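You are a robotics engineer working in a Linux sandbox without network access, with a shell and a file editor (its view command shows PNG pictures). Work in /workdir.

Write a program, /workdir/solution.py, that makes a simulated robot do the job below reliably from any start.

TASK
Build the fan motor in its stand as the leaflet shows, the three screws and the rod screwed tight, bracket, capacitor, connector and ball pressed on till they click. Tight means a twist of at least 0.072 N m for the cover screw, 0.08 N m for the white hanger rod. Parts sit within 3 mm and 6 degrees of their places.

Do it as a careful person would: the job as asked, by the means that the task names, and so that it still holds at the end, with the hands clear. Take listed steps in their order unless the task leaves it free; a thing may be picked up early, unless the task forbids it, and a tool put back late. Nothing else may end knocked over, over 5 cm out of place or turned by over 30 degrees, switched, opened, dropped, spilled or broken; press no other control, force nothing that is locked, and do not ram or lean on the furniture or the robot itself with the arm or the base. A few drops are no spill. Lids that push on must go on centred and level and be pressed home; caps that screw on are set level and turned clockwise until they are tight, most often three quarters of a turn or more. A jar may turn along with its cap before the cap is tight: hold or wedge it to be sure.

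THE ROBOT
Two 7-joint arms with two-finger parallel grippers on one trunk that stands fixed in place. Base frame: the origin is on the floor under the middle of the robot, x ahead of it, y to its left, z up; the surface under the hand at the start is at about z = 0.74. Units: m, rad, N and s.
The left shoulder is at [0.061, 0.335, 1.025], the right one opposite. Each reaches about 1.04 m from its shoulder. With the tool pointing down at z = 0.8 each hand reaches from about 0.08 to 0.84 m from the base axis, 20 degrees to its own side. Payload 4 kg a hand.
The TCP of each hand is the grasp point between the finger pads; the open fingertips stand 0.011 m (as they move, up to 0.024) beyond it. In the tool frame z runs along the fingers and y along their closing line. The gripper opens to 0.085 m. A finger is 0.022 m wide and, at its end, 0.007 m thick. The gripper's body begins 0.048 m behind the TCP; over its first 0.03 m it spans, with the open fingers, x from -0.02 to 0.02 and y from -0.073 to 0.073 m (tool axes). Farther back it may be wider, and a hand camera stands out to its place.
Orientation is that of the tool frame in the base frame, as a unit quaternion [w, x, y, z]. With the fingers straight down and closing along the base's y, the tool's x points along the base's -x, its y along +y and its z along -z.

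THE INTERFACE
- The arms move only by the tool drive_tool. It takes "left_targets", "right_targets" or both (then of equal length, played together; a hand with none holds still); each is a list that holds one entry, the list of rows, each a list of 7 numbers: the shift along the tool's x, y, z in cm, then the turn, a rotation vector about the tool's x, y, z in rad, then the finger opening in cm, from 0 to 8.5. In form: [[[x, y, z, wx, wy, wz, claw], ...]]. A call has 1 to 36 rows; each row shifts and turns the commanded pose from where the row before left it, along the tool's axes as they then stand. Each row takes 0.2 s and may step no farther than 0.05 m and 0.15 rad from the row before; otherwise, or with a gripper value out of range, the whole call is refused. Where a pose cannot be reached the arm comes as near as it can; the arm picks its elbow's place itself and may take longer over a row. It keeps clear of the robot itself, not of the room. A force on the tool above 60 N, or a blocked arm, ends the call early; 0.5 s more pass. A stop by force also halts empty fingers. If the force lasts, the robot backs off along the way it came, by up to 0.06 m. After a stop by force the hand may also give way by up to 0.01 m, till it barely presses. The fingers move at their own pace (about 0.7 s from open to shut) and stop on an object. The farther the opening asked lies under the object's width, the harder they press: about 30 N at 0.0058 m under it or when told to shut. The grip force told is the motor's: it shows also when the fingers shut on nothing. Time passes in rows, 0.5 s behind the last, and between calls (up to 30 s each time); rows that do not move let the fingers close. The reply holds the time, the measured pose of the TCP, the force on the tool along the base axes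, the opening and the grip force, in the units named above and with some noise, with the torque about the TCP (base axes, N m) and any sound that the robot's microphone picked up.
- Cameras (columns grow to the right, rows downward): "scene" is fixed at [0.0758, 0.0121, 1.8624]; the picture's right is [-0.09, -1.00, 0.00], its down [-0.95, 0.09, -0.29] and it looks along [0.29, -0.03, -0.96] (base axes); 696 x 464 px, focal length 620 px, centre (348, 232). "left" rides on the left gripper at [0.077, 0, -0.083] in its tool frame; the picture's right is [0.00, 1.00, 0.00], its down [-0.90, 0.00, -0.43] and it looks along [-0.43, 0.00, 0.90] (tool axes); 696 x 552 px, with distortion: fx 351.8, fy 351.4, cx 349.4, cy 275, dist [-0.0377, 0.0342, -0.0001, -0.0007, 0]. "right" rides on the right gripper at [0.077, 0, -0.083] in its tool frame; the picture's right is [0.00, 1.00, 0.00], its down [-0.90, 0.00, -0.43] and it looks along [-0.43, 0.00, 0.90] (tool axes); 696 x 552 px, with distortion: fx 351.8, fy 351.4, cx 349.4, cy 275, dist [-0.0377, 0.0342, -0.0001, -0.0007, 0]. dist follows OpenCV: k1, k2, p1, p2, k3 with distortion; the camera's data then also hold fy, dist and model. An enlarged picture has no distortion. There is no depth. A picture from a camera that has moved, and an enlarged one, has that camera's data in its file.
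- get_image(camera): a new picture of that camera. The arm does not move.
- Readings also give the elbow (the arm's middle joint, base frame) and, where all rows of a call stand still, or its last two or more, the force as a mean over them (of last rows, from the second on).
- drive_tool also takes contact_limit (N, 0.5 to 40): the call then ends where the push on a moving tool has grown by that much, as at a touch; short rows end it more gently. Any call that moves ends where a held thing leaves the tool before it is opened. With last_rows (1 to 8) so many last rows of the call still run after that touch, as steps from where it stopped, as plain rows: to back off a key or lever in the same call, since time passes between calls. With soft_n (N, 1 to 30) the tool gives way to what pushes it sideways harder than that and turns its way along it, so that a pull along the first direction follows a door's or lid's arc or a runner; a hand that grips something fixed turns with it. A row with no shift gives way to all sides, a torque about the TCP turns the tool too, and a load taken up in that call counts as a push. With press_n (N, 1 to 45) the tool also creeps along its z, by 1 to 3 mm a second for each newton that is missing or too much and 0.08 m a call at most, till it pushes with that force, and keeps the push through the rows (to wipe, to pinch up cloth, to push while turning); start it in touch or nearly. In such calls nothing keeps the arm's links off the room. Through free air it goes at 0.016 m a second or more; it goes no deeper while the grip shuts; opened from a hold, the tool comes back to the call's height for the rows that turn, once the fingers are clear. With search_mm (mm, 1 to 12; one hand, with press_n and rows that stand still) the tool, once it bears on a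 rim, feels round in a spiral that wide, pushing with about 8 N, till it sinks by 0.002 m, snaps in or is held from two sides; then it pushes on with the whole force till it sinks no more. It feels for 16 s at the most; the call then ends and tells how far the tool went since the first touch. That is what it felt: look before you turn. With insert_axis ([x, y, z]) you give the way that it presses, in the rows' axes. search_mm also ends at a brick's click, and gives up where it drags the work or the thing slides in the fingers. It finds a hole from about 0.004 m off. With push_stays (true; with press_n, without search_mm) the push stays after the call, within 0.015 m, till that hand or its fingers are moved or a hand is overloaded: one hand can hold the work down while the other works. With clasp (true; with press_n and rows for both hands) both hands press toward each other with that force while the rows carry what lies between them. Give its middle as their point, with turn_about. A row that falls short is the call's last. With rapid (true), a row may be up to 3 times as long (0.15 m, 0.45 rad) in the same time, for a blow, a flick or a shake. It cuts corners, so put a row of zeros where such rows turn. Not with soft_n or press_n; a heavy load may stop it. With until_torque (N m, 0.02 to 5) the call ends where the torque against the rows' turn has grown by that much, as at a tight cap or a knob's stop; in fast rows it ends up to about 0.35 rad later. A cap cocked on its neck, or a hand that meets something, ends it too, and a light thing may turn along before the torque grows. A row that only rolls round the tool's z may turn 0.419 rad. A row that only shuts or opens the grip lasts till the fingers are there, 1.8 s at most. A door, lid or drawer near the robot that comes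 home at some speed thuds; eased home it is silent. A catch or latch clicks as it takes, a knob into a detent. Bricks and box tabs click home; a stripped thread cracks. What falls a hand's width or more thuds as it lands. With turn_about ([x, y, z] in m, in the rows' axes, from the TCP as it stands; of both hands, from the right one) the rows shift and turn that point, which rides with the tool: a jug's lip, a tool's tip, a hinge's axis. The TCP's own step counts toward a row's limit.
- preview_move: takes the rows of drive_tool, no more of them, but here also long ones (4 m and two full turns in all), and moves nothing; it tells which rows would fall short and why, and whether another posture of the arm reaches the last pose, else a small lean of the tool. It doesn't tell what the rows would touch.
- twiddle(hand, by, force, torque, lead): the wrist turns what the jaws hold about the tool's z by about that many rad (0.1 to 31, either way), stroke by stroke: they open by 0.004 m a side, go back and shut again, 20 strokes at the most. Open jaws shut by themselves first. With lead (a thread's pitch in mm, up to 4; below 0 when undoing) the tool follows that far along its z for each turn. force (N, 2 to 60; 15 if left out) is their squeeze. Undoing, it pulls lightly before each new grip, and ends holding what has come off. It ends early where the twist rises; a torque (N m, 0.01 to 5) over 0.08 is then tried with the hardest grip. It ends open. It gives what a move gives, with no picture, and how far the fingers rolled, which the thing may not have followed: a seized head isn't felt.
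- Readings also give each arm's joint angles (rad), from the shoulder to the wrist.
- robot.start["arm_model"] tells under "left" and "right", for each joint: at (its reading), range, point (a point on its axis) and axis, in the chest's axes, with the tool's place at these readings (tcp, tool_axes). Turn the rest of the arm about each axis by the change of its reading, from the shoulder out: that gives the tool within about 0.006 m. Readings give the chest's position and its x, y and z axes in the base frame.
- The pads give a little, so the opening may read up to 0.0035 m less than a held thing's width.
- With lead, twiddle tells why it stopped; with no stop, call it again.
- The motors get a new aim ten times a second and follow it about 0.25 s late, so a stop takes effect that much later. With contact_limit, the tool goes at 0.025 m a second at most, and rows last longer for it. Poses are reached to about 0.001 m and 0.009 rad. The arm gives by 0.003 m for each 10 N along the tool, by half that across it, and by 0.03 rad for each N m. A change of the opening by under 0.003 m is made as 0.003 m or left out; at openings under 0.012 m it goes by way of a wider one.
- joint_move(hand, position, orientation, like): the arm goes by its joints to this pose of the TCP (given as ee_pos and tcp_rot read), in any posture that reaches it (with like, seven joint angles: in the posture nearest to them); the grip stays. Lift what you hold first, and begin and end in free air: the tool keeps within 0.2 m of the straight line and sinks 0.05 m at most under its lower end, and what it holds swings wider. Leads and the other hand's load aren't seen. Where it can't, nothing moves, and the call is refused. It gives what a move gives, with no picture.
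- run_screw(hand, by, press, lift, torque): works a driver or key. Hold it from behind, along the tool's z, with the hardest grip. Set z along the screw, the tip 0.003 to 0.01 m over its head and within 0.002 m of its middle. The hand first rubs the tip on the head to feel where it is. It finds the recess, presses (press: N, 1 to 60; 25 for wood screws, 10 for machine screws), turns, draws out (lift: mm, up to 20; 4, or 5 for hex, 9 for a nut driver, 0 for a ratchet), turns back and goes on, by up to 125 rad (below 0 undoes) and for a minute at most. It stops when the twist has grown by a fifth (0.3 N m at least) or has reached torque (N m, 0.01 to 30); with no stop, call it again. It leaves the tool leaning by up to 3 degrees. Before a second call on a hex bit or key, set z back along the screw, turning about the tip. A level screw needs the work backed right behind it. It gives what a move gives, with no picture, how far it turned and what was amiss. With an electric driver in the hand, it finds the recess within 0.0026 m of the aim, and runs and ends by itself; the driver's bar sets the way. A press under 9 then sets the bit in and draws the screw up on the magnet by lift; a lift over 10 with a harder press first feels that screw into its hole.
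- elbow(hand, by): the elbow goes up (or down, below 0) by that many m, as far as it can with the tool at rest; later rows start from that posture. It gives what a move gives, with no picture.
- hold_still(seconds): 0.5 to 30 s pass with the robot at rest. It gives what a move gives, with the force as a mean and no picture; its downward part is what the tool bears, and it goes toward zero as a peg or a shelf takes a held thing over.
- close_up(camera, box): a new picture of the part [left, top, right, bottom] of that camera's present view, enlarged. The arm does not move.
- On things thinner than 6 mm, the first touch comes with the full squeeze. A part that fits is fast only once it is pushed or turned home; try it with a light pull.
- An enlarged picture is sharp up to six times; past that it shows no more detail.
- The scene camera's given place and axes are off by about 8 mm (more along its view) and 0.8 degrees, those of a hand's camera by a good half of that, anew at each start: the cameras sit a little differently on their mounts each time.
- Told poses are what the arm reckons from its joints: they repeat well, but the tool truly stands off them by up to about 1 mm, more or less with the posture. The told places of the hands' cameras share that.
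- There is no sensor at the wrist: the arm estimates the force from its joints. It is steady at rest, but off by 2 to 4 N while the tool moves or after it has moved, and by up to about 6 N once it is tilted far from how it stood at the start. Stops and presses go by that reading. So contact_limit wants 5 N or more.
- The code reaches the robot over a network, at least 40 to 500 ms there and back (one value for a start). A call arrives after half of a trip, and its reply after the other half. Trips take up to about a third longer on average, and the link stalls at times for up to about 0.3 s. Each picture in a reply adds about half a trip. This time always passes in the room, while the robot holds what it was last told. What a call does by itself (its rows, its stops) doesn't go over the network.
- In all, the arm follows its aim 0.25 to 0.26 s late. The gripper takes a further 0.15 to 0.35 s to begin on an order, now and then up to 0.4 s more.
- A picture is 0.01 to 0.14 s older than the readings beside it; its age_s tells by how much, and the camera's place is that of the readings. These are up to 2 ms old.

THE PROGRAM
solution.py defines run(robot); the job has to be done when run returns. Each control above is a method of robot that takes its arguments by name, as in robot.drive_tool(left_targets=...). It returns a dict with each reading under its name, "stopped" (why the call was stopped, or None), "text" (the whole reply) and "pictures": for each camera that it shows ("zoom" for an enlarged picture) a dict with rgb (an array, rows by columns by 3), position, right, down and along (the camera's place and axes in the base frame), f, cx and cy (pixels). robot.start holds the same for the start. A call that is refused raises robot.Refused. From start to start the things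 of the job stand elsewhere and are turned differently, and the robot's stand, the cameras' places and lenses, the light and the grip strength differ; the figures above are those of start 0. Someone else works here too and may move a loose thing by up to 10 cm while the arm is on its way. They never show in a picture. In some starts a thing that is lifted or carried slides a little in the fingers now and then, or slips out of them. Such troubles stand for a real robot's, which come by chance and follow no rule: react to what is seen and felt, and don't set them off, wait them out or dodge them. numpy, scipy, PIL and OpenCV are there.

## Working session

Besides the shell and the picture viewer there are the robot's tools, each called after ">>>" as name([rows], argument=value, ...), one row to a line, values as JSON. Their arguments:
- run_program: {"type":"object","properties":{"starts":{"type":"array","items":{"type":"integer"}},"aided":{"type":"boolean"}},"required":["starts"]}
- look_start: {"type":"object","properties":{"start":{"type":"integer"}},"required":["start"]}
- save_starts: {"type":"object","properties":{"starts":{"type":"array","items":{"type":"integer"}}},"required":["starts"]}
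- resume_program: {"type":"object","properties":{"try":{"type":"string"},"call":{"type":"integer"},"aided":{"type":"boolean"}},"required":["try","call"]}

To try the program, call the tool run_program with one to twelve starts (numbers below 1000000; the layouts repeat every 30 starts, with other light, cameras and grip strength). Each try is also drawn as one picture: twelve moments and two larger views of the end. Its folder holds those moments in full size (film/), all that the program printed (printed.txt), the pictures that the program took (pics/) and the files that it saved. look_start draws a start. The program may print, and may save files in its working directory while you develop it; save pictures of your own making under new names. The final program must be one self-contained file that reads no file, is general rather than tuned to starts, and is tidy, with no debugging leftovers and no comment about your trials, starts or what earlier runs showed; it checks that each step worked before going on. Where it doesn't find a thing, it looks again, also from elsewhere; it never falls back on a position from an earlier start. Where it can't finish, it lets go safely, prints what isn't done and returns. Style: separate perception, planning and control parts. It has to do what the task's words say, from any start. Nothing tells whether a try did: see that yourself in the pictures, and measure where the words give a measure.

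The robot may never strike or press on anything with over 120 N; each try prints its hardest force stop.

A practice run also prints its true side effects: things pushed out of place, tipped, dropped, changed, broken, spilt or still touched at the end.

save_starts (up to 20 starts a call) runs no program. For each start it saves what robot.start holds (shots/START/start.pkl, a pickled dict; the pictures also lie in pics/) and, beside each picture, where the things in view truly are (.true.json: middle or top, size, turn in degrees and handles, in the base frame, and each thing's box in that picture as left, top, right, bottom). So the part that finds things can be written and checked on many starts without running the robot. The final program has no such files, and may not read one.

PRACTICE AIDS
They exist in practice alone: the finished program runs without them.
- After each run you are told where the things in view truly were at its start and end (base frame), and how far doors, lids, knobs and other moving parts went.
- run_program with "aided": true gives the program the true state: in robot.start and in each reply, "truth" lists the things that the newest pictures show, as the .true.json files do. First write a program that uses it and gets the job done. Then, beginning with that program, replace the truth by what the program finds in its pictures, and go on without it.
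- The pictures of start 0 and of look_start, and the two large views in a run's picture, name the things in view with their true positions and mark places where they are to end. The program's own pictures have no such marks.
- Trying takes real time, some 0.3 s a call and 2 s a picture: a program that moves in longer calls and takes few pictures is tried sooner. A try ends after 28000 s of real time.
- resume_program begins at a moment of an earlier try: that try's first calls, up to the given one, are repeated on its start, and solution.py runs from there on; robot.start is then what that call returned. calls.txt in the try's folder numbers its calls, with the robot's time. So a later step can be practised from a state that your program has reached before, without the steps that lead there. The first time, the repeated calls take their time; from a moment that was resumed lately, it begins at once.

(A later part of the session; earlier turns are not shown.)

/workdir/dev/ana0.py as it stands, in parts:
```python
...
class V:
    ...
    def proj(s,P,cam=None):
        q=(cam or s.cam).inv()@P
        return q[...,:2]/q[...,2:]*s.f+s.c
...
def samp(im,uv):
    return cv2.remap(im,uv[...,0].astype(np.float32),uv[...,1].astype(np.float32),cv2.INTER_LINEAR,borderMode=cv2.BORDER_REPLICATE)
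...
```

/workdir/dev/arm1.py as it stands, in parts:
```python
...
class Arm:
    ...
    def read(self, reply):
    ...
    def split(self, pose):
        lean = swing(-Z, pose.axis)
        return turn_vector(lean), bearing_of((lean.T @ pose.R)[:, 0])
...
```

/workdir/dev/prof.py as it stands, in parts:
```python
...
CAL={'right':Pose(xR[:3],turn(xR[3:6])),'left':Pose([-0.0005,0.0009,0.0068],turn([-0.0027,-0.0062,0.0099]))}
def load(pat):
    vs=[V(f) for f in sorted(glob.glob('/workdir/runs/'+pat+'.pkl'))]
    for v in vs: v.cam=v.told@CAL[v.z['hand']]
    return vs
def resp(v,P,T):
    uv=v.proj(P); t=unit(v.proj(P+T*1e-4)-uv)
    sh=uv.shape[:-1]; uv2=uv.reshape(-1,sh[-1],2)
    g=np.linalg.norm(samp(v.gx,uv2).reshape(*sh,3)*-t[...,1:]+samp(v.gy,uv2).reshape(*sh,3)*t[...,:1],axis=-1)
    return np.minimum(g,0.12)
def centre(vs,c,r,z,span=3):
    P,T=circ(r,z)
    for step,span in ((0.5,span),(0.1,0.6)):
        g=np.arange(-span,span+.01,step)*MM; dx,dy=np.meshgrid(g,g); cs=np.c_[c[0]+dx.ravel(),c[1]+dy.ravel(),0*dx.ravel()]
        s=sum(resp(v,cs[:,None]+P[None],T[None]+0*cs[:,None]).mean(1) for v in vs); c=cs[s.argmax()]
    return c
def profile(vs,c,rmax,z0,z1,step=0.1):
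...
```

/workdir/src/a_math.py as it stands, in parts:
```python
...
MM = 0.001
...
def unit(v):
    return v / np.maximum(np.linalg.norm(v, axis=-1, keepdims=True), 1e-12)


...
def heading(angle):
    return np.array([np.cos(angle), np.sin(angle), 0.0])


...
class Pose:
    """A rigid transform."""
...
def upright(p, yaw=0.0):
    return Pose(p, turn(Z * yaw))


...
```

View /workdir/pics/a.png

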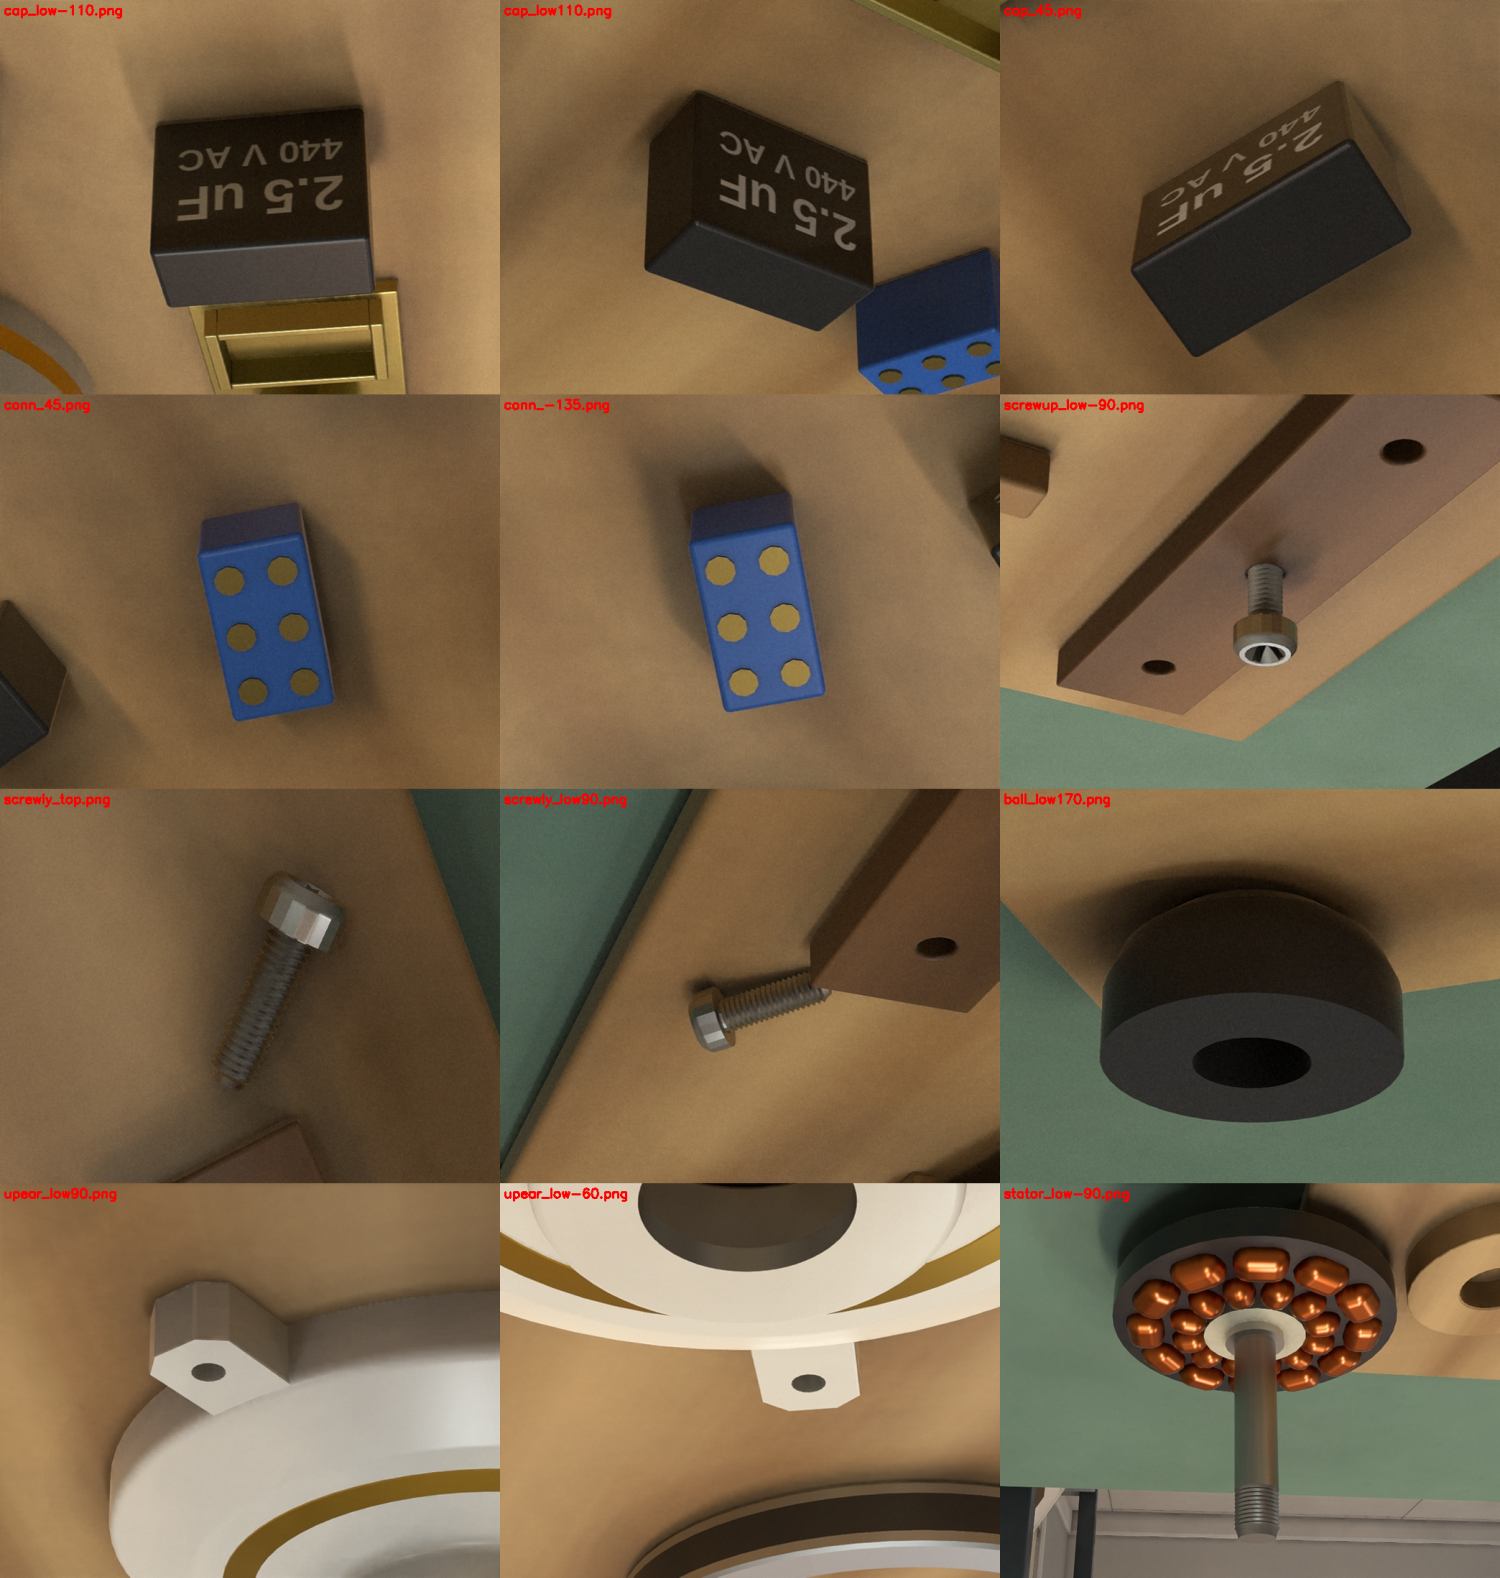

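```bash
cd /workdir; cat > dev/prof2.py <<'E'
exec(open('/workdir/dev/prof.py').read().split("if __name__")[0])
def seg(p,q,n=14):
    p=np.array(p,float)*MM;q=np.array(q,float)*MM; t=np.linspace(.1,.9,n)[:,None]; return p+t*(q-p),np.tile(unit(q-p),(n,1))
def lines(vs,o,axis,span,ur,zr,k=8,step=.1):
    us=np.arange(*ur,step); zs=np.arange(*zr,step); M=np.zeros((len(zs),len(us)))
    for i,z in enumerate(zs):
        P,T=seg([span[0],0,z],[span[1],0,z]) if axis=='x' else seg([0,span[0],z],[0,span[1],z])
        Q=P[None]+us[:,None,None]*MM*(Y if axis=='x' else X)
        M[i]=sum(resp(v,o@Q,(T@o.R.T)[None]+0*Q).mean(1) for v in vs)/len(vs)
    M2=ndimage.gaussian_filter(M,0.7); pk=(M2==ndimage.maximum_filter(M2,7))
    out=sorted([(M2[i,j],us[j],zs[i]) for i,j in zip(*np.nonzero(pk))],reverse=True)[:k]
    print(' along',axis,'  '.join('u%.1f z%.1f (%.0f)'%(r,z,s*1000) for s,r,z in sorted(out,key=lambda a:a[1])))
print('ear'); vs=load('007_start0/upear_*'); c=np.array([.5076,.2168,0])+.078*heading(2*np.pi/3)
c=centre(vs,c,.0026,.758); print(c,np.linalg.norm(c-[.5076,.2168,0])); profile(vs,c,5,750,762)
o=upright([*c[:2],.748],2*np.pi/3); lines(vs,o,'x',(-8,3),(-12,12),(-2,14),5); lines(vs,o,'y',(-4,4),(3,12),(-2,14),3)
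print('bracket'); vs=load('008_start0/bracket_*'); o=upright([.4633,-.1691,.7485],-np.pi/2)
lines(vs,o,'y',(-12,12),(-41,-13),(-1,10),9); lines(vs,o,'y',(-12,12),(13,41),(-1,10),9)
lines(vs,o,'x',(-34,-20),(-22,22),(-1,10),10);lines(vs,o,'x',(20,34),(-22,22),(-1,10),12)
print('strip'); vs=load('008_start0/strip_*'); o=upright([.3387,-.1836,.748],-np.pi/2)
lines(vs,o,'x',(-45,45),(-16,16),(-1,12),5); lines(vs,o,'y',(-9,9),(-60,-42),(-1,12),3);lines(vs,o,'y',(-9,9),(42,60),(-1,12),3)
c=centre(vs,[.3387,-.1836+.035],.0028,.755); print(c); profile(vs,c,5,748,760)
print('conn'); vs=load('008_start0/conn_*'); c=centre(vs,[.514+.004*np.cos(-.436),-.265+.004*np.sin(-.436)],.0022,.7665,2); print(c); profile(vs,c,4,762,770)
c2=centre(vs,[.514-.004*np.cos(-.436),-.265-.004*np.sin(-.436)],.0022,.7665,2); print(c2-c)
c3=centre(vs,c+.009*heading(-.436+np.pi/2),.0022,.7665,2); print(c3-c)
print('lower ear'); vs=load('008_start0/cal_*'); o=upright([.4687,.0055,.781],-0.0019)
lines(vs,o,'x',(70,81),(-16,16),(-12,3),8,.2); lines(vs,o,'y',(-4,4),(81,90),(-12,3),2,.2)
o=upright([.4687,.0055,.74],-0.0019);lines(vs,o,'x',(-60,40),(70,110),(-1,16),2,.2);lines(vs,o,'x',(-60,40),(-110,-70),(-1,16),2,.2);lines(vs,o,'y',(-60,60),(-110,-70),(-1,16),2,.2);lines(vs,o,'y',(-60,60),(70,110),(-1,16),2,.2)
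print('fingers')
for g in (85,70,55,40,30,20,14,6,0):
    for pat in ('008_start0/fingR_%d','007_start0/fingL_%d'):
        v=load(pat%g)[0]; mount=Pose([.077,0,-.083],np.array([[0,1,0],[-.9028,0,-.43],[-.43,0,.9028]]).T)
        v.cam=mount@CAL[v.z['hand']]; w=v.z['opening']*500
        out=[]
        for s in (1,-1):
            zs=np.arange(5,30,.05); P,T=seg([10,s*(w+1.5),0],[10,s*(w+6),0]); Q=P[None]+zs[:,None,None]*MM*Z
            g2=np.linalg.norm(samp(v.gy,v.proj(Q)),axis=-1).mean(1); zt=zs[g2.argmax()]
            ys=np.arange(w+5,w+10,.02); P,T=seg([11,0,zt-8],[11,0,zt-2]); Q=P[None]+s*ys[:,None,None]*MM*Y
            yo=ys[np.linalg.norm(samp(v.gx,v.proj(Q)),axis=-1).mean(1).argmax()]
            ys=np.arange(w-2,w+2,.02); P,T=seg([-11,0,zt-30],[-11,0,zt-5]); Q=P[None]+s*ys[:,None,None]*MM*Y
            yi=ys[np.linalg.norm(samp(v.gx,v.proj(Q)),axis=-1).mean(1).argmax()]
            zs=np.arange(zt-42,zt-33,.05); P,T=seg([11,s*(w+1.5),0],[11,s*(w+6),0]); Q=P[None]+zs[:,None,None]*MM*Z
            zb=zs[np.linalg.norm(samp(v.gy,v.proj(Q)),axis=-1).mean(1).argmax()]
            out+=[zt,zb,yo-w,yi-w]
        print(v.name,w*2,np.round(out,2))
E
python3 dev/prof2.py
```

```text
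ear
[ 0.4685  0.2843 -0.    ] 0.07805004804610946
r2.70 z758.40 (87)  r2.70 z755.60 (40)  r0.50 z752.00 (39)  r0.50 z759.80 (36)  r2.80 z753.60 (36)  r2.60 z750.60 (35)  r0.80 z756.80 (34)  r0.50 z753.70 (26)  r3.60 z761.90 (23)  r4.50 z754.60 (20)  r1.30 z750.00 (16)  r4.90 z760.80 (11)  r4.70 z752.30 (8)  r4.90 z751.60 (7)
 along x u-9.3 z6.0 (62)  u-8.2 z10.3 (93)  u-8.0 z11.2 (92)  u7.6 z10.3 (83)  u7.7 z11.3 (94)
 along y u8.5 z10.3 (105)  u9.2 z2.5 (48)  u9.3 z3.1 (53)
bracket
 along y u-37.9 z2.3 (99)  u-37.7 z3.1 (102)  u-36.0 z8.8 (91)  u-34.9 z7.1 (83)  u-34.5 z1.6 (92)  u-34.3 z2.5 (93)  u-16.1 z6.9 (84)  u-15.9 z7.5 (85)  u-15.6 z8.9 (84)
 along y u15.9 z8.4 (95)  u16.0 z9.7 (93)  u34.7 z9.7 (93)  u34.8 z8.1 (90)  u36.3 z8.7 (88)  u36.8 z5.7 (100)  u37.7 z3.3 (95)  u38.1 z2.5 (102)  u38.3 z1.9 (101)
 along x u-19.5 z8.9 (110)  u-17.6 z8.1 (116)  u-17.6 z1.9 (90)  u-17.5 z1.3 (85)  u-17.3 z8.9 (101)  u17.1 z3.9 (94)  u17.6 z1.9 (93)  u17.7 z8.7 (119)  u19.6 z9.3 (103)  u19.7 z8.2 (117)
 along x u-17.0 z3.5 (92)  u-16.6 z8.9 (101)  u-14.7 z8.2 (114)  u-14.5 z9.2 (95)  u13.8 z4.1 (97)  u14.3 z3.5 (98)  u14.3 z2.6 (98)  u14.6 z8.8 (115)  u16.6 z8.4 (116)  u16.6 z9.4 (107)  u17.1 z7.4 (95)  u19.7 z1.9 (92)
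strip
 along x u-12.3 z7.2 (76)  u11.4 z7.1 (95)  u11.9 z8.2 (97)  u12.1 z5.8 (85)  u12.6 z4.3 (81)
 along y u-49.9 z6.3 (103)  u-49.2 z7.8 (94)  u-47.5 z9.7 (32)
 along y u50.1 z7.5 (78)  u50.5 z6.8 (70)  u50.9 z5.2 (68)
[ 0.3385 -0.149  -0.    ]
r2.70 z755.20 (116)  r0.50 z759.10 (66)  r0.50 z759.90 (65)  r0.50 z751.10 (57)  r1.20 z749.40 (53)  r4.90 z754.70 (9)
conn
[ 0.5178 -0.2669  0.    ]
r2.20 z766.50 (113)  r0.80 z762.00 (47)  r3.90 z765.40 (25)  r3.90 z767.10 (21)  r0.50 z767.10 (10)  r0.50 z765.80 (9)
[-0.0073  0.0033  0.    ]
[ 0.0037  0.0082 -0.    ]
lower ear
 along x u-14.2 z-2.6 (96)  u-8.0 z-0.0 (120)  u-1.4 z0.2 (60)  u6.4 z-8.8 (74)  u8.0 z-0.2 (120)  u8.4 z-2.4 (111)  u13.8 z-5.4 (84)  u14.4 z-2.8 (100)
 along y u86.4 z-0.2 (114)  u87.0 z-6.4 (76)
 along x u93.4 z12.2 (73)  u95.0 z9.0 (97)
 along x u-110.0 z15.6 (58)  u-95.0 z10.0 (92)
 along y u-94.4 z11.2 (100)  u-71.6 z14.6 (36)
 along y u94.8 z9.8 (74)  u95.6 z3.8 (58)
fingers
fingR_85 85.1 [  9.2  -26.3    6.98   0.44  15.7  -26.3    9.18  -0.22]
fingL_85 85.1 [  8.5  -26.75   6.34  -0.18   8.8  -26.65   7.06   0.48]
fingR_70 70.4 [ 14.2  -20.95   6.78   0.32  14.3  -21.25   6.24  -0.36]
fingL_70 70.4 [ 13.7  -21.45   6.2   -0.32  14.2  -21.25   6.82   0.36]
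fingR_55 55.199999999999996 [ 18.1  -17.25   6.92   0.4   18.2  -17.4    6.38  -0.3 ]
fingL_55 55.199999999999996 [ 17.45 -17.7    6.34  -0.22  17.85 -17.55   6.92   0.44]
fingR_40 40.300000000000004 [ 20.65 -14.8    6.82   0.34  20.6  -14.9    6.36  -0.3 ]
fingL_40 40.300000000000004 [ 20.1  -15.15   6.3   -0.26  20.3  -15.     6.9    0.38]
fingR_30 30.4 [ 21.65 -13.75   6.78   0.26  21.35 -13.9    6.32  -0.34]
fingL_30 30.4 [ 21.1  -14.05   6.26  -0.32  21.45 -13.95   6.88   0.34]
fingR_20 20.299999999999997 [ 22.35 -13.15   6.8    0.3   21.95 -13.25   6.32  -0.28]
fingL_20 20.299999999999997 [ 21.95 -13.4    6.32  -0.28  22.15 -13.35   6.9    0.38]
fingR_14 14.4 [ 22.5  -13.     6.74   0.26  22.3  -13.1    6.28  -0.34]
fingL_14 14.4 [ 22.15 -13.3    6.26  -0.34  22.35 -13.2    7.26   0.32]
fingR_6 6.4 [ 22.5  -13.05   6.88   0.4   22.4  -13.1    6.44  -0.14]
fingL_6 6.7 [ 22.25 -13.3    6.3   -0.3   22.1  -13.25   6.92   0.36]
fingR_0 0.0 [ 22.1  -13.4    5.88   0.28  22.05 -13.4    5.42  -0.28]
fingL_0 0.0 [ 21.9  -13.6    5.34   0.52  21.85 -13.6    5.94  -0.52]
```

```bash
cd /workdir; ls; ls src dev runs; cat src/a_math.py; cat dev/arm1.py
```

```text
dev
mont.py
pics
runs
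shots
solution.py
src
start0
tab.py
tab.txt
tab2.py
dev:
ana0.py
arm1.py
base0.py
cal0.py
cal1.py
cal2.py
calL.pkl
calR.pkl
m.py
prof.py
prof2.py

runs:
002_start1
004_start0
005_start0
006_start0
007_start0
008_start0

src:
a_math.py
import itertools
from collections import namedtuple

import cv2
import numpy as np
from scipy import ndimage
from scipy.spatial.transform import Rotation

MM = 0.001
DEG = np.pi / 180
X, Y, Z = np.eye(3)


# ======================================================================================
# Geometry
# ======================================================================================

def unit(v):
    return v / np.maximum(np.linalg.norm(v, axis=-1, keepdims=True), 1e-12)


def turn(vector):
    """Rotation matrix of a rotation vector."""
    return cv2.Rodrigues(np.asarray(vector, float))[0]


def turn_vector(matrix):
    return Rotation.from_matrix(matrix).as_rotvec()


def wrap(angle, period=2 * np.pi):
    return (angle + period / 2) % period - period / 2


def heading(angle):
    return np.array([np.cos(angle), np.sin(angle), 0.0])


def bearing_of(v):
    return np.arctan2(v[1], v[0])


def angle_between(a, b):
    return np.arccos(np.clip(unit(a) @ unit(b), -1, 1))


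def swing(a, b):
    """The smallest rotation that takes direction a to direction b."""
    axis = np.cross(a, b)
    if np.linalg.norm(axis) < 1e-9:
        axis = np.cross(a, X if abs(a[0]) < 0.9 else Y)
    return turn(unit(axis) * angle_between(a, b))


class Pose:
    """A rigid transform."""

    def __init__(self, p=(0, 0, 0), R=None):
        self.p = np.array(p, float)
        self.R = np.eye(3) if R is None else np.array(R, float)

    def __matmul__(self, other):
        if isinstance(other, Pose):
            return Pose(self.p + self.R @ other.p, self.R @ other.R)
        return np.asarray(other) @ self.R.T + self.p

    def inv(self):
        return Pose(-self.R.T @ self.p, self.R.T)

    def shifted(self, step):
        return Pose(self.p + step, self.R)

    def turned(self, R, about):
        return Pose(about + R @ (self.p - about), R @ self.R)

    @property
    def axis(self):
        return self.R[:, 2]

    @property
    def tilt(self):
        return angle_between(self.axis, Z)

    @property
    def yaw(self):
        return bearing_of((swing(self.axis, Z) @ self.R)[:, 0])


def upright(p, yaw=0.0):
    return Pose(p, turn(Z * yaw))


def pointing_down(p, bearing):
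    """Tool pose with the fingers straight down and the camera on the side of the bearing."""
    return Pose(p, turn(Z * bearing) @ np.diag([1.0, -1.0, -1.0]))
import pickle, time
CAMERA_ON_TOOL = Pose([0.077, 0, -0.083], np.array([[0, 1, 0], [-0.9026, 0, -0.4305], [-0.4305, 0, 0.9026]]).T)
class Arm:
    def __init__(self, robot, hand):
        self.robot, self.hand = robot, hand
        self.side = 1 if hand == 'left' else -1
        self.shoulder = np.array([0.061, 0.335 * self.side, 1.025])
        self.read(robot.start)
        self.claw = self.opening
    def read(self, reply):
        h = self.hand
        w, x, y, z = reply[h + '_tcp_rot']
        self.pose = Pose(reply[h + '_ee_pos'], Rotation.from_quat([x, y, z, w]).as_matrix())
        self.joints = np.array(reply[h + '_joint angles'])
        self.force = np.array(reply[h + '_force'])
        self.moment = np.array(reply[h + '_moment'])
        self.opening = reply[h + '_opening']
        self.squeeze = reply[h + '_gripper_force']
        self.reply = reply
        return reply
    def split(self, pose):
        lean = swing(-Z, pose.axis)
        return turn_vector(lean), bearing_of((lean.T @ pose.R)[:, 0])
    def path(self, goal, step=0.04, turn_step=0.13):
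        lean0, b0 = self.split(self.pose); lean1, b1 = self.split(goal)
        az0, az1 = bearing_of(self.pose.p - self.shoulder), bearing_of(goal.p - self.shoulder)
        roll = az0 - self.side * self.joints[6]
        b0 = roll + wrap(b0 - roll)
        b1 = az1 + wrap(b1 - az1)
        if abs(wrap(b1-b0))<0.3: b1=b0+wrap(b1-b0)
        pure = np.linalg.norm(lean1-lean0)<0.02 and False
        n = int(max(1, np.ceil(np.linalg.norm(goal.p - self.pose.p) / step), np.ceil((abs(b1 - b0) + np.linalg.norm(lean1 - lean0)) / turn_step)))
        return [Pose(self.pose.p + t * (goal.p - self.pose.p), turn(lean0 + t * (lean1 - lean0)) @ pointing_down(Z, b0 + t * (b1 - b0)).R) for t in np.arange(1, n + 1) / n]
    def drive(self, poses, claw=None, rest=0, **options):
        if claw is not None: self.claw = claw
        rows, last = [], self.pose
        for pose in poses:
            d = last.inv() @ pose
            rows.append([*(d.p * 100), *turn_vector(d.R), self.claw * 100]); last = pose
        rows += [[0] * 6 + [self.claw * 100]] * rest
        for k in range(0, len(rows), 36):
            r = self.read(self.robot.drive_tool(**{self.hand + '_targets': [[[float(min(v,8.5)) for v in row] for row in rows[k:k + 36]]]}, **options))
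            if r['stopped']: break
        return r
    def move(self, goal, step=0.04, tol=None, **kw):
        r = self.drive(self.path(goal, step), **kw)
        e = self.pose.p - goal.p
        if (r['stopped'] or np.linalg.norm(e) > 0.002) and 'contact_limit' not in kw: print('MOVE', self.hand, goal.p, e, r['stopped'])
        for k in range(3):
            if tol is None or (np.linalg.norm(self.pose.p - goal.p) < tol and np.linalg.norm(turn_vector(self.pose.R.T@goal.R))<0.005): break
            r = self.drive([goal])
        return r
    def grip(self, w, rest=1):
        return self.drive([], claw=w, rest=rest)
    def zoom(self, point, half, name=None):
        cam = self.pose @ CAMERA_ON_TOOL
        q = cam.inv() @ np.array(point)
        x = q[:2] / q[2]; r2 = x @ x
        u, v = np.array([349.4, 275]) + 351.6 * x * (1 - 0.0377 * r2 + 0.0342 * r2 * r2)
        h = min(max(46, half / q[2] * 352), 275); w = h * 696 / 552
        u = np.clip(u, w, 696 - w); v = np.clip(v, h, 552 - h)
        r = self.robot.close_up(camera=self.hand, box=[float(a) for a in (u - w, v - h, u + w, v + h)])
        z = dict(r['pictures']['zoom']); z['tool'] = (self.pose.p, self.pose.R); z['opening'] = self.opening; z['joints']=self.joints; z['hand']=self.hand
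        if name:
            cv2.imwrite(name + '.png', z['rgb'][:, :, ::-1]); pickle.dump(z, open(name + '.pkl', 'wb'))
        return z
    def settle(self,t=0.6):
        return self.read(self.robot.hold_still(seconds=t))
    def elbow_up(self):
        return self.read(self.robot.elbow(hand=self.hand,by=0.3))
    def jump(self,goal):
        az=bearing_of(goal.p-self.shoulder); b=self.split(goal)[1]
        like=[-self.side*az,0.5,0,1.6,0,1.1,-self.side*wrap(b-az)]
        x,y,z,w=Rotation.from_matrix(goal.R).as_quat()
        r=self.read(self.robot.joint_move(hand=self.hand,position=[float(a) for a in goal.p],orientation=[float(a) for a in (w,x,y,z)],like=[float(a) for a in like]))
        print('jump',np.round(like,2),self.joints,self.pose.p-goal.p,r['stopped'],r['clock'])
        return r
```

```bash
cd /workdir; cat dev/ana0.py; cat dev/cal2.py; cat dev/m.py; cat shots/0/pics/*scene*.true.json | head -c 5000
```

```text
exec(open('/workdir/src/a_math.py').read())
import pickle,glob
np.set_printoptions(precision=4,suppress=True,linewidth=160)
class V:
    def __init__(s,f):
        z=pickle.load(open(f,'rb')); s.z=z; s.name=f.split('/')[-1][:-4]
        R=np.array([z['right'],z['down'],z['along']]).T
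        U,_,W=np.linalg.svd(R); s.told=Pose(z['position'],U@W); s.cam=s.told
        s.f=z['f']; s.c=np.array([z['cx'],z['cy']])-0.5
        s.rgb=z['rgb']
        s.im=cv2.GaussianBlur(np.log(z['rgb'].astype(np.float32)+30),(0,0),0.9)
        s.gx=cv2.Sobel(s.im,cv2.CV_32F,1,0)/8; s.gy=cv2.Sobel(s.im,cv2.CV_32F,0,1)/8
        s.tool=Pose(*z['tool'])
    def proj(s,P,cam=None):
        q=(cam or s.cam).inv()@P
        return q[...,:2]/q[...,2:]*s.f+s.c
    def back(s,uv,z):
        d=s.cam.R@np.array([(uv[0]-s.c[0])/s.f,(uv[1]-s.c[1])/s.f,1]); return s.cam.p+d*(z-s.cam.p[2])/d[2]
def samp(im,uv):
    return cv2.remap(im,uv[...,0].astype(np.float32),uv[...,1].astype(np.float32),cv2.INTER_LINEAR,borderMode=cv2.BORDER_REPLICATE)
def measure(v,uv,n,reach):
    s=np.arange(-int(reach)-2,int(reach)+3)
    pts=uv[:,None]+n[:,None]*s[None,:,None]
    g=np.linalg.norm(samp(v.gx,pts)*n[:,None,:1]+samp(v.gy,pts)*n[:,None,1:],axis=2)
    pk=(g[:,1:-1]>=g[:,:-2])&(g[:,1:-1]>g[:,2:])
    sc=pk*g[:,1:-1]*np.exp(-(s[1:-1]/reach)**2)
    k=sc.argmax(1)+1; i=np.arange(len(uv))
    a,b,c=g[i,k-1],g[i,k],g[i,k+1]
    off=s[k]+0.5*(a-c)/np.minimum(a-2*b+c,-1e-6)
    h,w=v.im.shape[:2]
    ok=(sc.max(1)>0.02)&(uv[:,0]>3)&(uv[:,0]<w-3)&(uv[:,1]>3)&(uv[:,1]<h-3)
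    return off,ok
def circ(r,z,n=72,c=(0,0)):
    a=np.arange(n)*2*np.pi/n
    return np.c_[c[0]+r*np.cos(a),c[1]+r*np.sin(a),np.full(n,z)],np.c_[-np.sin(a),np.cos(a),0*a]
def solve(model,x,views,reaches,sig=None):
    # model(x,v) -> (cam, P, T)
    x=np.array(x,float); x0=x.copy()
    for reach in reaches:
        J=[];r=[];per=[]
        for v in views:
            cam,P,T=model(x,v); uv=v.proj(P,cam); t=unit(v.proj(P+T*1e-4,cam)-uv); n=np.c_[-t[:,1],t[:,0]]
            sc=v.f/np.linalg.norm(P.mean(0)-cam.p)*MM
            off,ok=measure(v,uv,n,max(2,reach*sc))
            Jv=[]
            for k in range(len(x)):
                d=x.copy(); d[k]+=1e-5; c2,P2,_=model(d,v); Jv.append(((v.proj(P2,c2)-uv)*n).sum(1)/1e-5)
            J.append(np.array(Jv).T[ok]/sc); r.append(off[ok]/sc); per.append((v.name,ok.mean(),np.median(abs(off[ok]/sc))))
        J=np.vstack(J); r=np.concatenate(r); dx=np.zeros(len(x))
        for it in range(6):
            e=r-J@dx; w=1/(1+(e/max(0.08,reach/4))**2)
            A=J.T@(J*w[:,None]); b=J.T@(w*r); 
            lam=np.full(len(x),1e2) if sig is None else 1/np.array(sig)**2
            dx=np.linalg.solve(A+np.diag(lam),b+(0 if sig is None else lam*(x0-x)))
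        x+=dx
    return x,per
def draw(v,P,cam=None,im=None,col=(0,0,255)):
    im=np.ascontiguousarray(v.rgb[:,:,::-1]) if im is None else im
    for u in v.proj(P,cam): cv2.circle(im,(int(u[0]*16),int(u[1]*16)),12,col,-1,cv2.LINE_AA,4)
    return im
exec(open('/workdir/dev/ana0.py').read())
import sys
views=[V(f) for f in sorted(glob.glob('/workdir/runs/008_start0/cal_*.pkl'))]
def geo(x):
    P,T=zip(circ(x[0],0),circ(x[1],0),*[circ(x[2],0,12,x[3]*heading(a*2*np.pi/3)) for a in range(3)])
    return np.vstack(P),np.vstack(T)
G=[.068,.0631,.00206,.078]
res={}
for v in views:
    def m(x,v):
        P,T=geo(G); o=Pose(x[:3],turn(x[3:6])); return v.told,o@P,T@o.R.T
    best=None
    P,T=geo(G)
    g=np.hypot(v.gx,v.gy).sum(2); g=cv2.GaussianBlur(np.minimum(g,0.3),(0,0),1.5)
    for z in np.arange(.771,.795,.001):
        dx,dy=np.meshgrid(np.arange(-10,10.1,.5),np.arange(-10,10.1,.5)); c=np.c_[.467+dx.ravel()*MM,.007+dy.ravel()*MM,0*dx.ravel()+z]
        s=samp(g,v.proj(c[:,None]+P[None])).mean(1); k=s.argmax()
        if best is None or s[k]>best[0]: best=(s[k],c[k])
    x,per=solve(m,[*best[1],0,0,0],[v],[1.5,1,.7,.5,.5,.3]); res[v.name]=x
    mm=np.array([0,-0.9026*0.077-0.4305*-0.083,-0.4305*0.077+0.9026*-0.083])
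    print(v.name,x*1000,np.array(per[0][1:]),(v.told.p-v.tool.p-v.told.R@mm)*1e3)
from scipy.optimize import least_squares
def f(x,vs,w=0.05):
    out=[]
    for v in vs:
        cam=v.told@Pose(x[:3],turn(x[3:6])); o=cam@v.told.inv()@Pose(res[v.name][:3],turn(res[v.name][3:]))
        out.append(np.r_[o.p-x[6:9],(turn_vector(o.R)-[0,0,x[9]])*w])
    return np.concatenate(out+[x[:6]*1e-2])
for vs in (views,views[:16],views[:7]):
    x=least_squares(f,np.r_[np.zeros(6),.477,.007,.781,0],args=(vs,)).x; print(x*1000)
    print(np.round(f(x,views,1)[:-6].reshape(-1,6)*1000,2))
    if vs is views: pickle.dump(x,open('/workdir/dev/calR.pkl','wb'))
print('-----')
for al in (0,0.25,0.5,0.75,1):
    def told(v): return Pose((1-al)*v.told.p+al*(v.tool.p+v.told.R@mm),v.told.R)
    def f(x,vs,w=0.05):
        out=[]
        for v in vs:
            cam=told(v)@Pose(x[:3],turn(x[3:6])); o=cam@v.told.inv()@Pose(res[v.name][:3],turn(res[v.name][3:]))
            out.append(np.r_[o.p-x[6:9],(turn_vector(o.R)-[0,0,x[9]])*w])
        return np.concatenate(out+[x[:6]*1e-2])
    x=least_squares(f,np.r_[np.zeros(6),.477,.007,.781,0],args=(views,)).x; print(al,x*1000,f(x,views,1)[:-6].reshape(-1,6).std(0)*1000)
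print(np.array([ (v.tool.R.T@v.told.R).ravel() for v in views]).mean(0).reshape(3,3).T)
print(np.array([ turn_vector(v.tool.R.T@v.told.R) for v in views]).std(0))
import sys,cv2,numpy as np
out=sys.argv[1]; ncol=int(sys.argv[2]); fs=sys.argv[3:]
ims=[]
for f in fs:
    im=cv2.imread(f); 
    if im is None: print('missing',f); continue
    cv2.putText(im,f.split('/')[-1],(5,20),0,0.6,(0,0,255),2); ims.append(im)
h=max(i.shape[0] for i in ims); w=max(i.shape[1] for i in ims)
ims=[cv2.copyMakeBorder(i,0,h-i.shape[0],0,w-i.shape[1],0) for i in ims]
while len(ims)%ncol: ims.append(np.zeros_like(ims[0]))
M=np.vstack([np.hstack(ims[i:i+ncol]) for i in range(0,len(ims),ncol)])
if M.shape[1]>1500: s=1500/M.shape[1]; M=cv2.resize(M,None,fx=s,fy=s,interpolation=cv2.INTER_AREA)
cv2.imwrite(out,M)
{"time_s": 0.0, "things": [{"name": "ball bearing", "centre": [0.338, 0.163, 0.753], "size": [0.035, 0.035, 0.011], "yaw": -90.0, "tilt": 0, "foot_top_z": [0.748, 0.759], "box": [245, 264, 265, 283]}, {"name": "rotor ring", "centre": [0.403, 0.383, 0.755], "size": [0.124, 0.124, 0.014], "yaw": -90.0, "tilt": 0, "foot_top_z": [0.748, 0.762], "box": [100, 217, 169, 283]}, {"name": "wound stator", "centre": [0.634, 0.405, 0.792], "size": [0.1, 0.1, 0.104], "yaw": 64.0, "tilt": 0, "foot_top_z": [0.74, 0.844], "box": [122, 128, 149, 161]}, {"name": "brass spacer", "centre": [0.338, 0.298, 0.753], "size": [0.022, 0.021, 0.01], "yaw": -90.0, "tilt": 0, "foot_top_z": [0.748, 0.758], "box": [175, 274, 188, 286]}, {"name": "ball bearing", "centre": [0.338, 0.233, 0.753], "size": [0.035, 0.035, 0.011], "yaw": -90.0, "tilt": 0, "foot_top_z": [0.748, 0.759], "box": [207, 267, 227, 287]}, {"name": "upper motor cover", "centre": [0.517, 0.218, 0.766], "size": [0.154, 0.154, 0.037], "yaw": -90.0, "tilt": 0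, "foot_top_z": [0.748, 0.785], "box": [181, 154, 263, 224]}, {"name": "black collar", "centre": [0.339, -0.338, 0.757], "size": [0.022, 0.021, 0.018], "yaw": 119.0, "tilt": 0, "foot_top_z": [0.748, 0.766], "box": [518, 241, 533, 255]}, {"name": "white bell cover", "centre": [0.563, -0.178, 0.783], "size": [0.11, 0.11, 0.07], "yaw": -90.0, "tilt": 0, "foot_top_z": [0.748, 0.818], "box": [396, 113, 452, 173]}, {"name": "cover screw", "centre": [0.401, -0.124, 0.752], "size": [0.009, 0.009, 0.02], "yaw": 44.0, "tilt": 81, "foot_top_z": [0.745, 0.758], "box": [402, 224, 412, 232]}, {"name": "cover screw", "centre": [0.338, -0.183, 0.758], "size": [0.009, 0.009, 0.02], "yaw": -90.0, "tilt": 0, "foot_top_z": [0.748, 0.768]}, {"name": "cover screw", "centre": [0.324, -0.245, 0.752], "size": [0.009, 0.009, 0.02], "yaw": 39.0, "tilt": 81, "foot_top_z": [0.745, 0.758], "box": [472, 257, 482, 266]}, {"name": "clip bracket", "centre": [0.463, -0.168, 0.755], "size": [0.076, 0.04, 0.014], "yaw": -90.0, "tilt": 0, "foot_top_z": [0.748, 0.762], "box": [404, 183, 446, 206]}, {"name": "black box capacitor", "centre": [0.463, -0.248, 0.761], "size": [0.016, 0.034, 0.026], "yaw": -90.0, "tilt": 0, "foot_top_z": [0.748, 0.774], "box": [461, 178, 474, 200]}, {"name": "blue connector", "centre": [0.514, -0.264, 0.757], "size": [0.016, 0.028, 0.018], "yaw": -25.0, "tilt": 0, "foot_top_z": [0.748, 0.766], "box": [463, 157, 481, 171]}, {"name": "white hanger rod", "centre": [0.578, -0.283, 0.807], "size": [0.028, 0.028, 0.118], "yaw": -90.0, "tilt": 0, "foot_top_z": [0.748, 0.866], "box": [469, 102, 493, 141]}, {"name": "black hanger ball", "centre": [0.596, -0.419, 0.759], "size": [0.047, 0.047, 0.022], "yaw": -119.0, "tilt": 0, "foot_top_z": [0.748, 0.77], "box": [532, 105, 558, 129]}]}
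```

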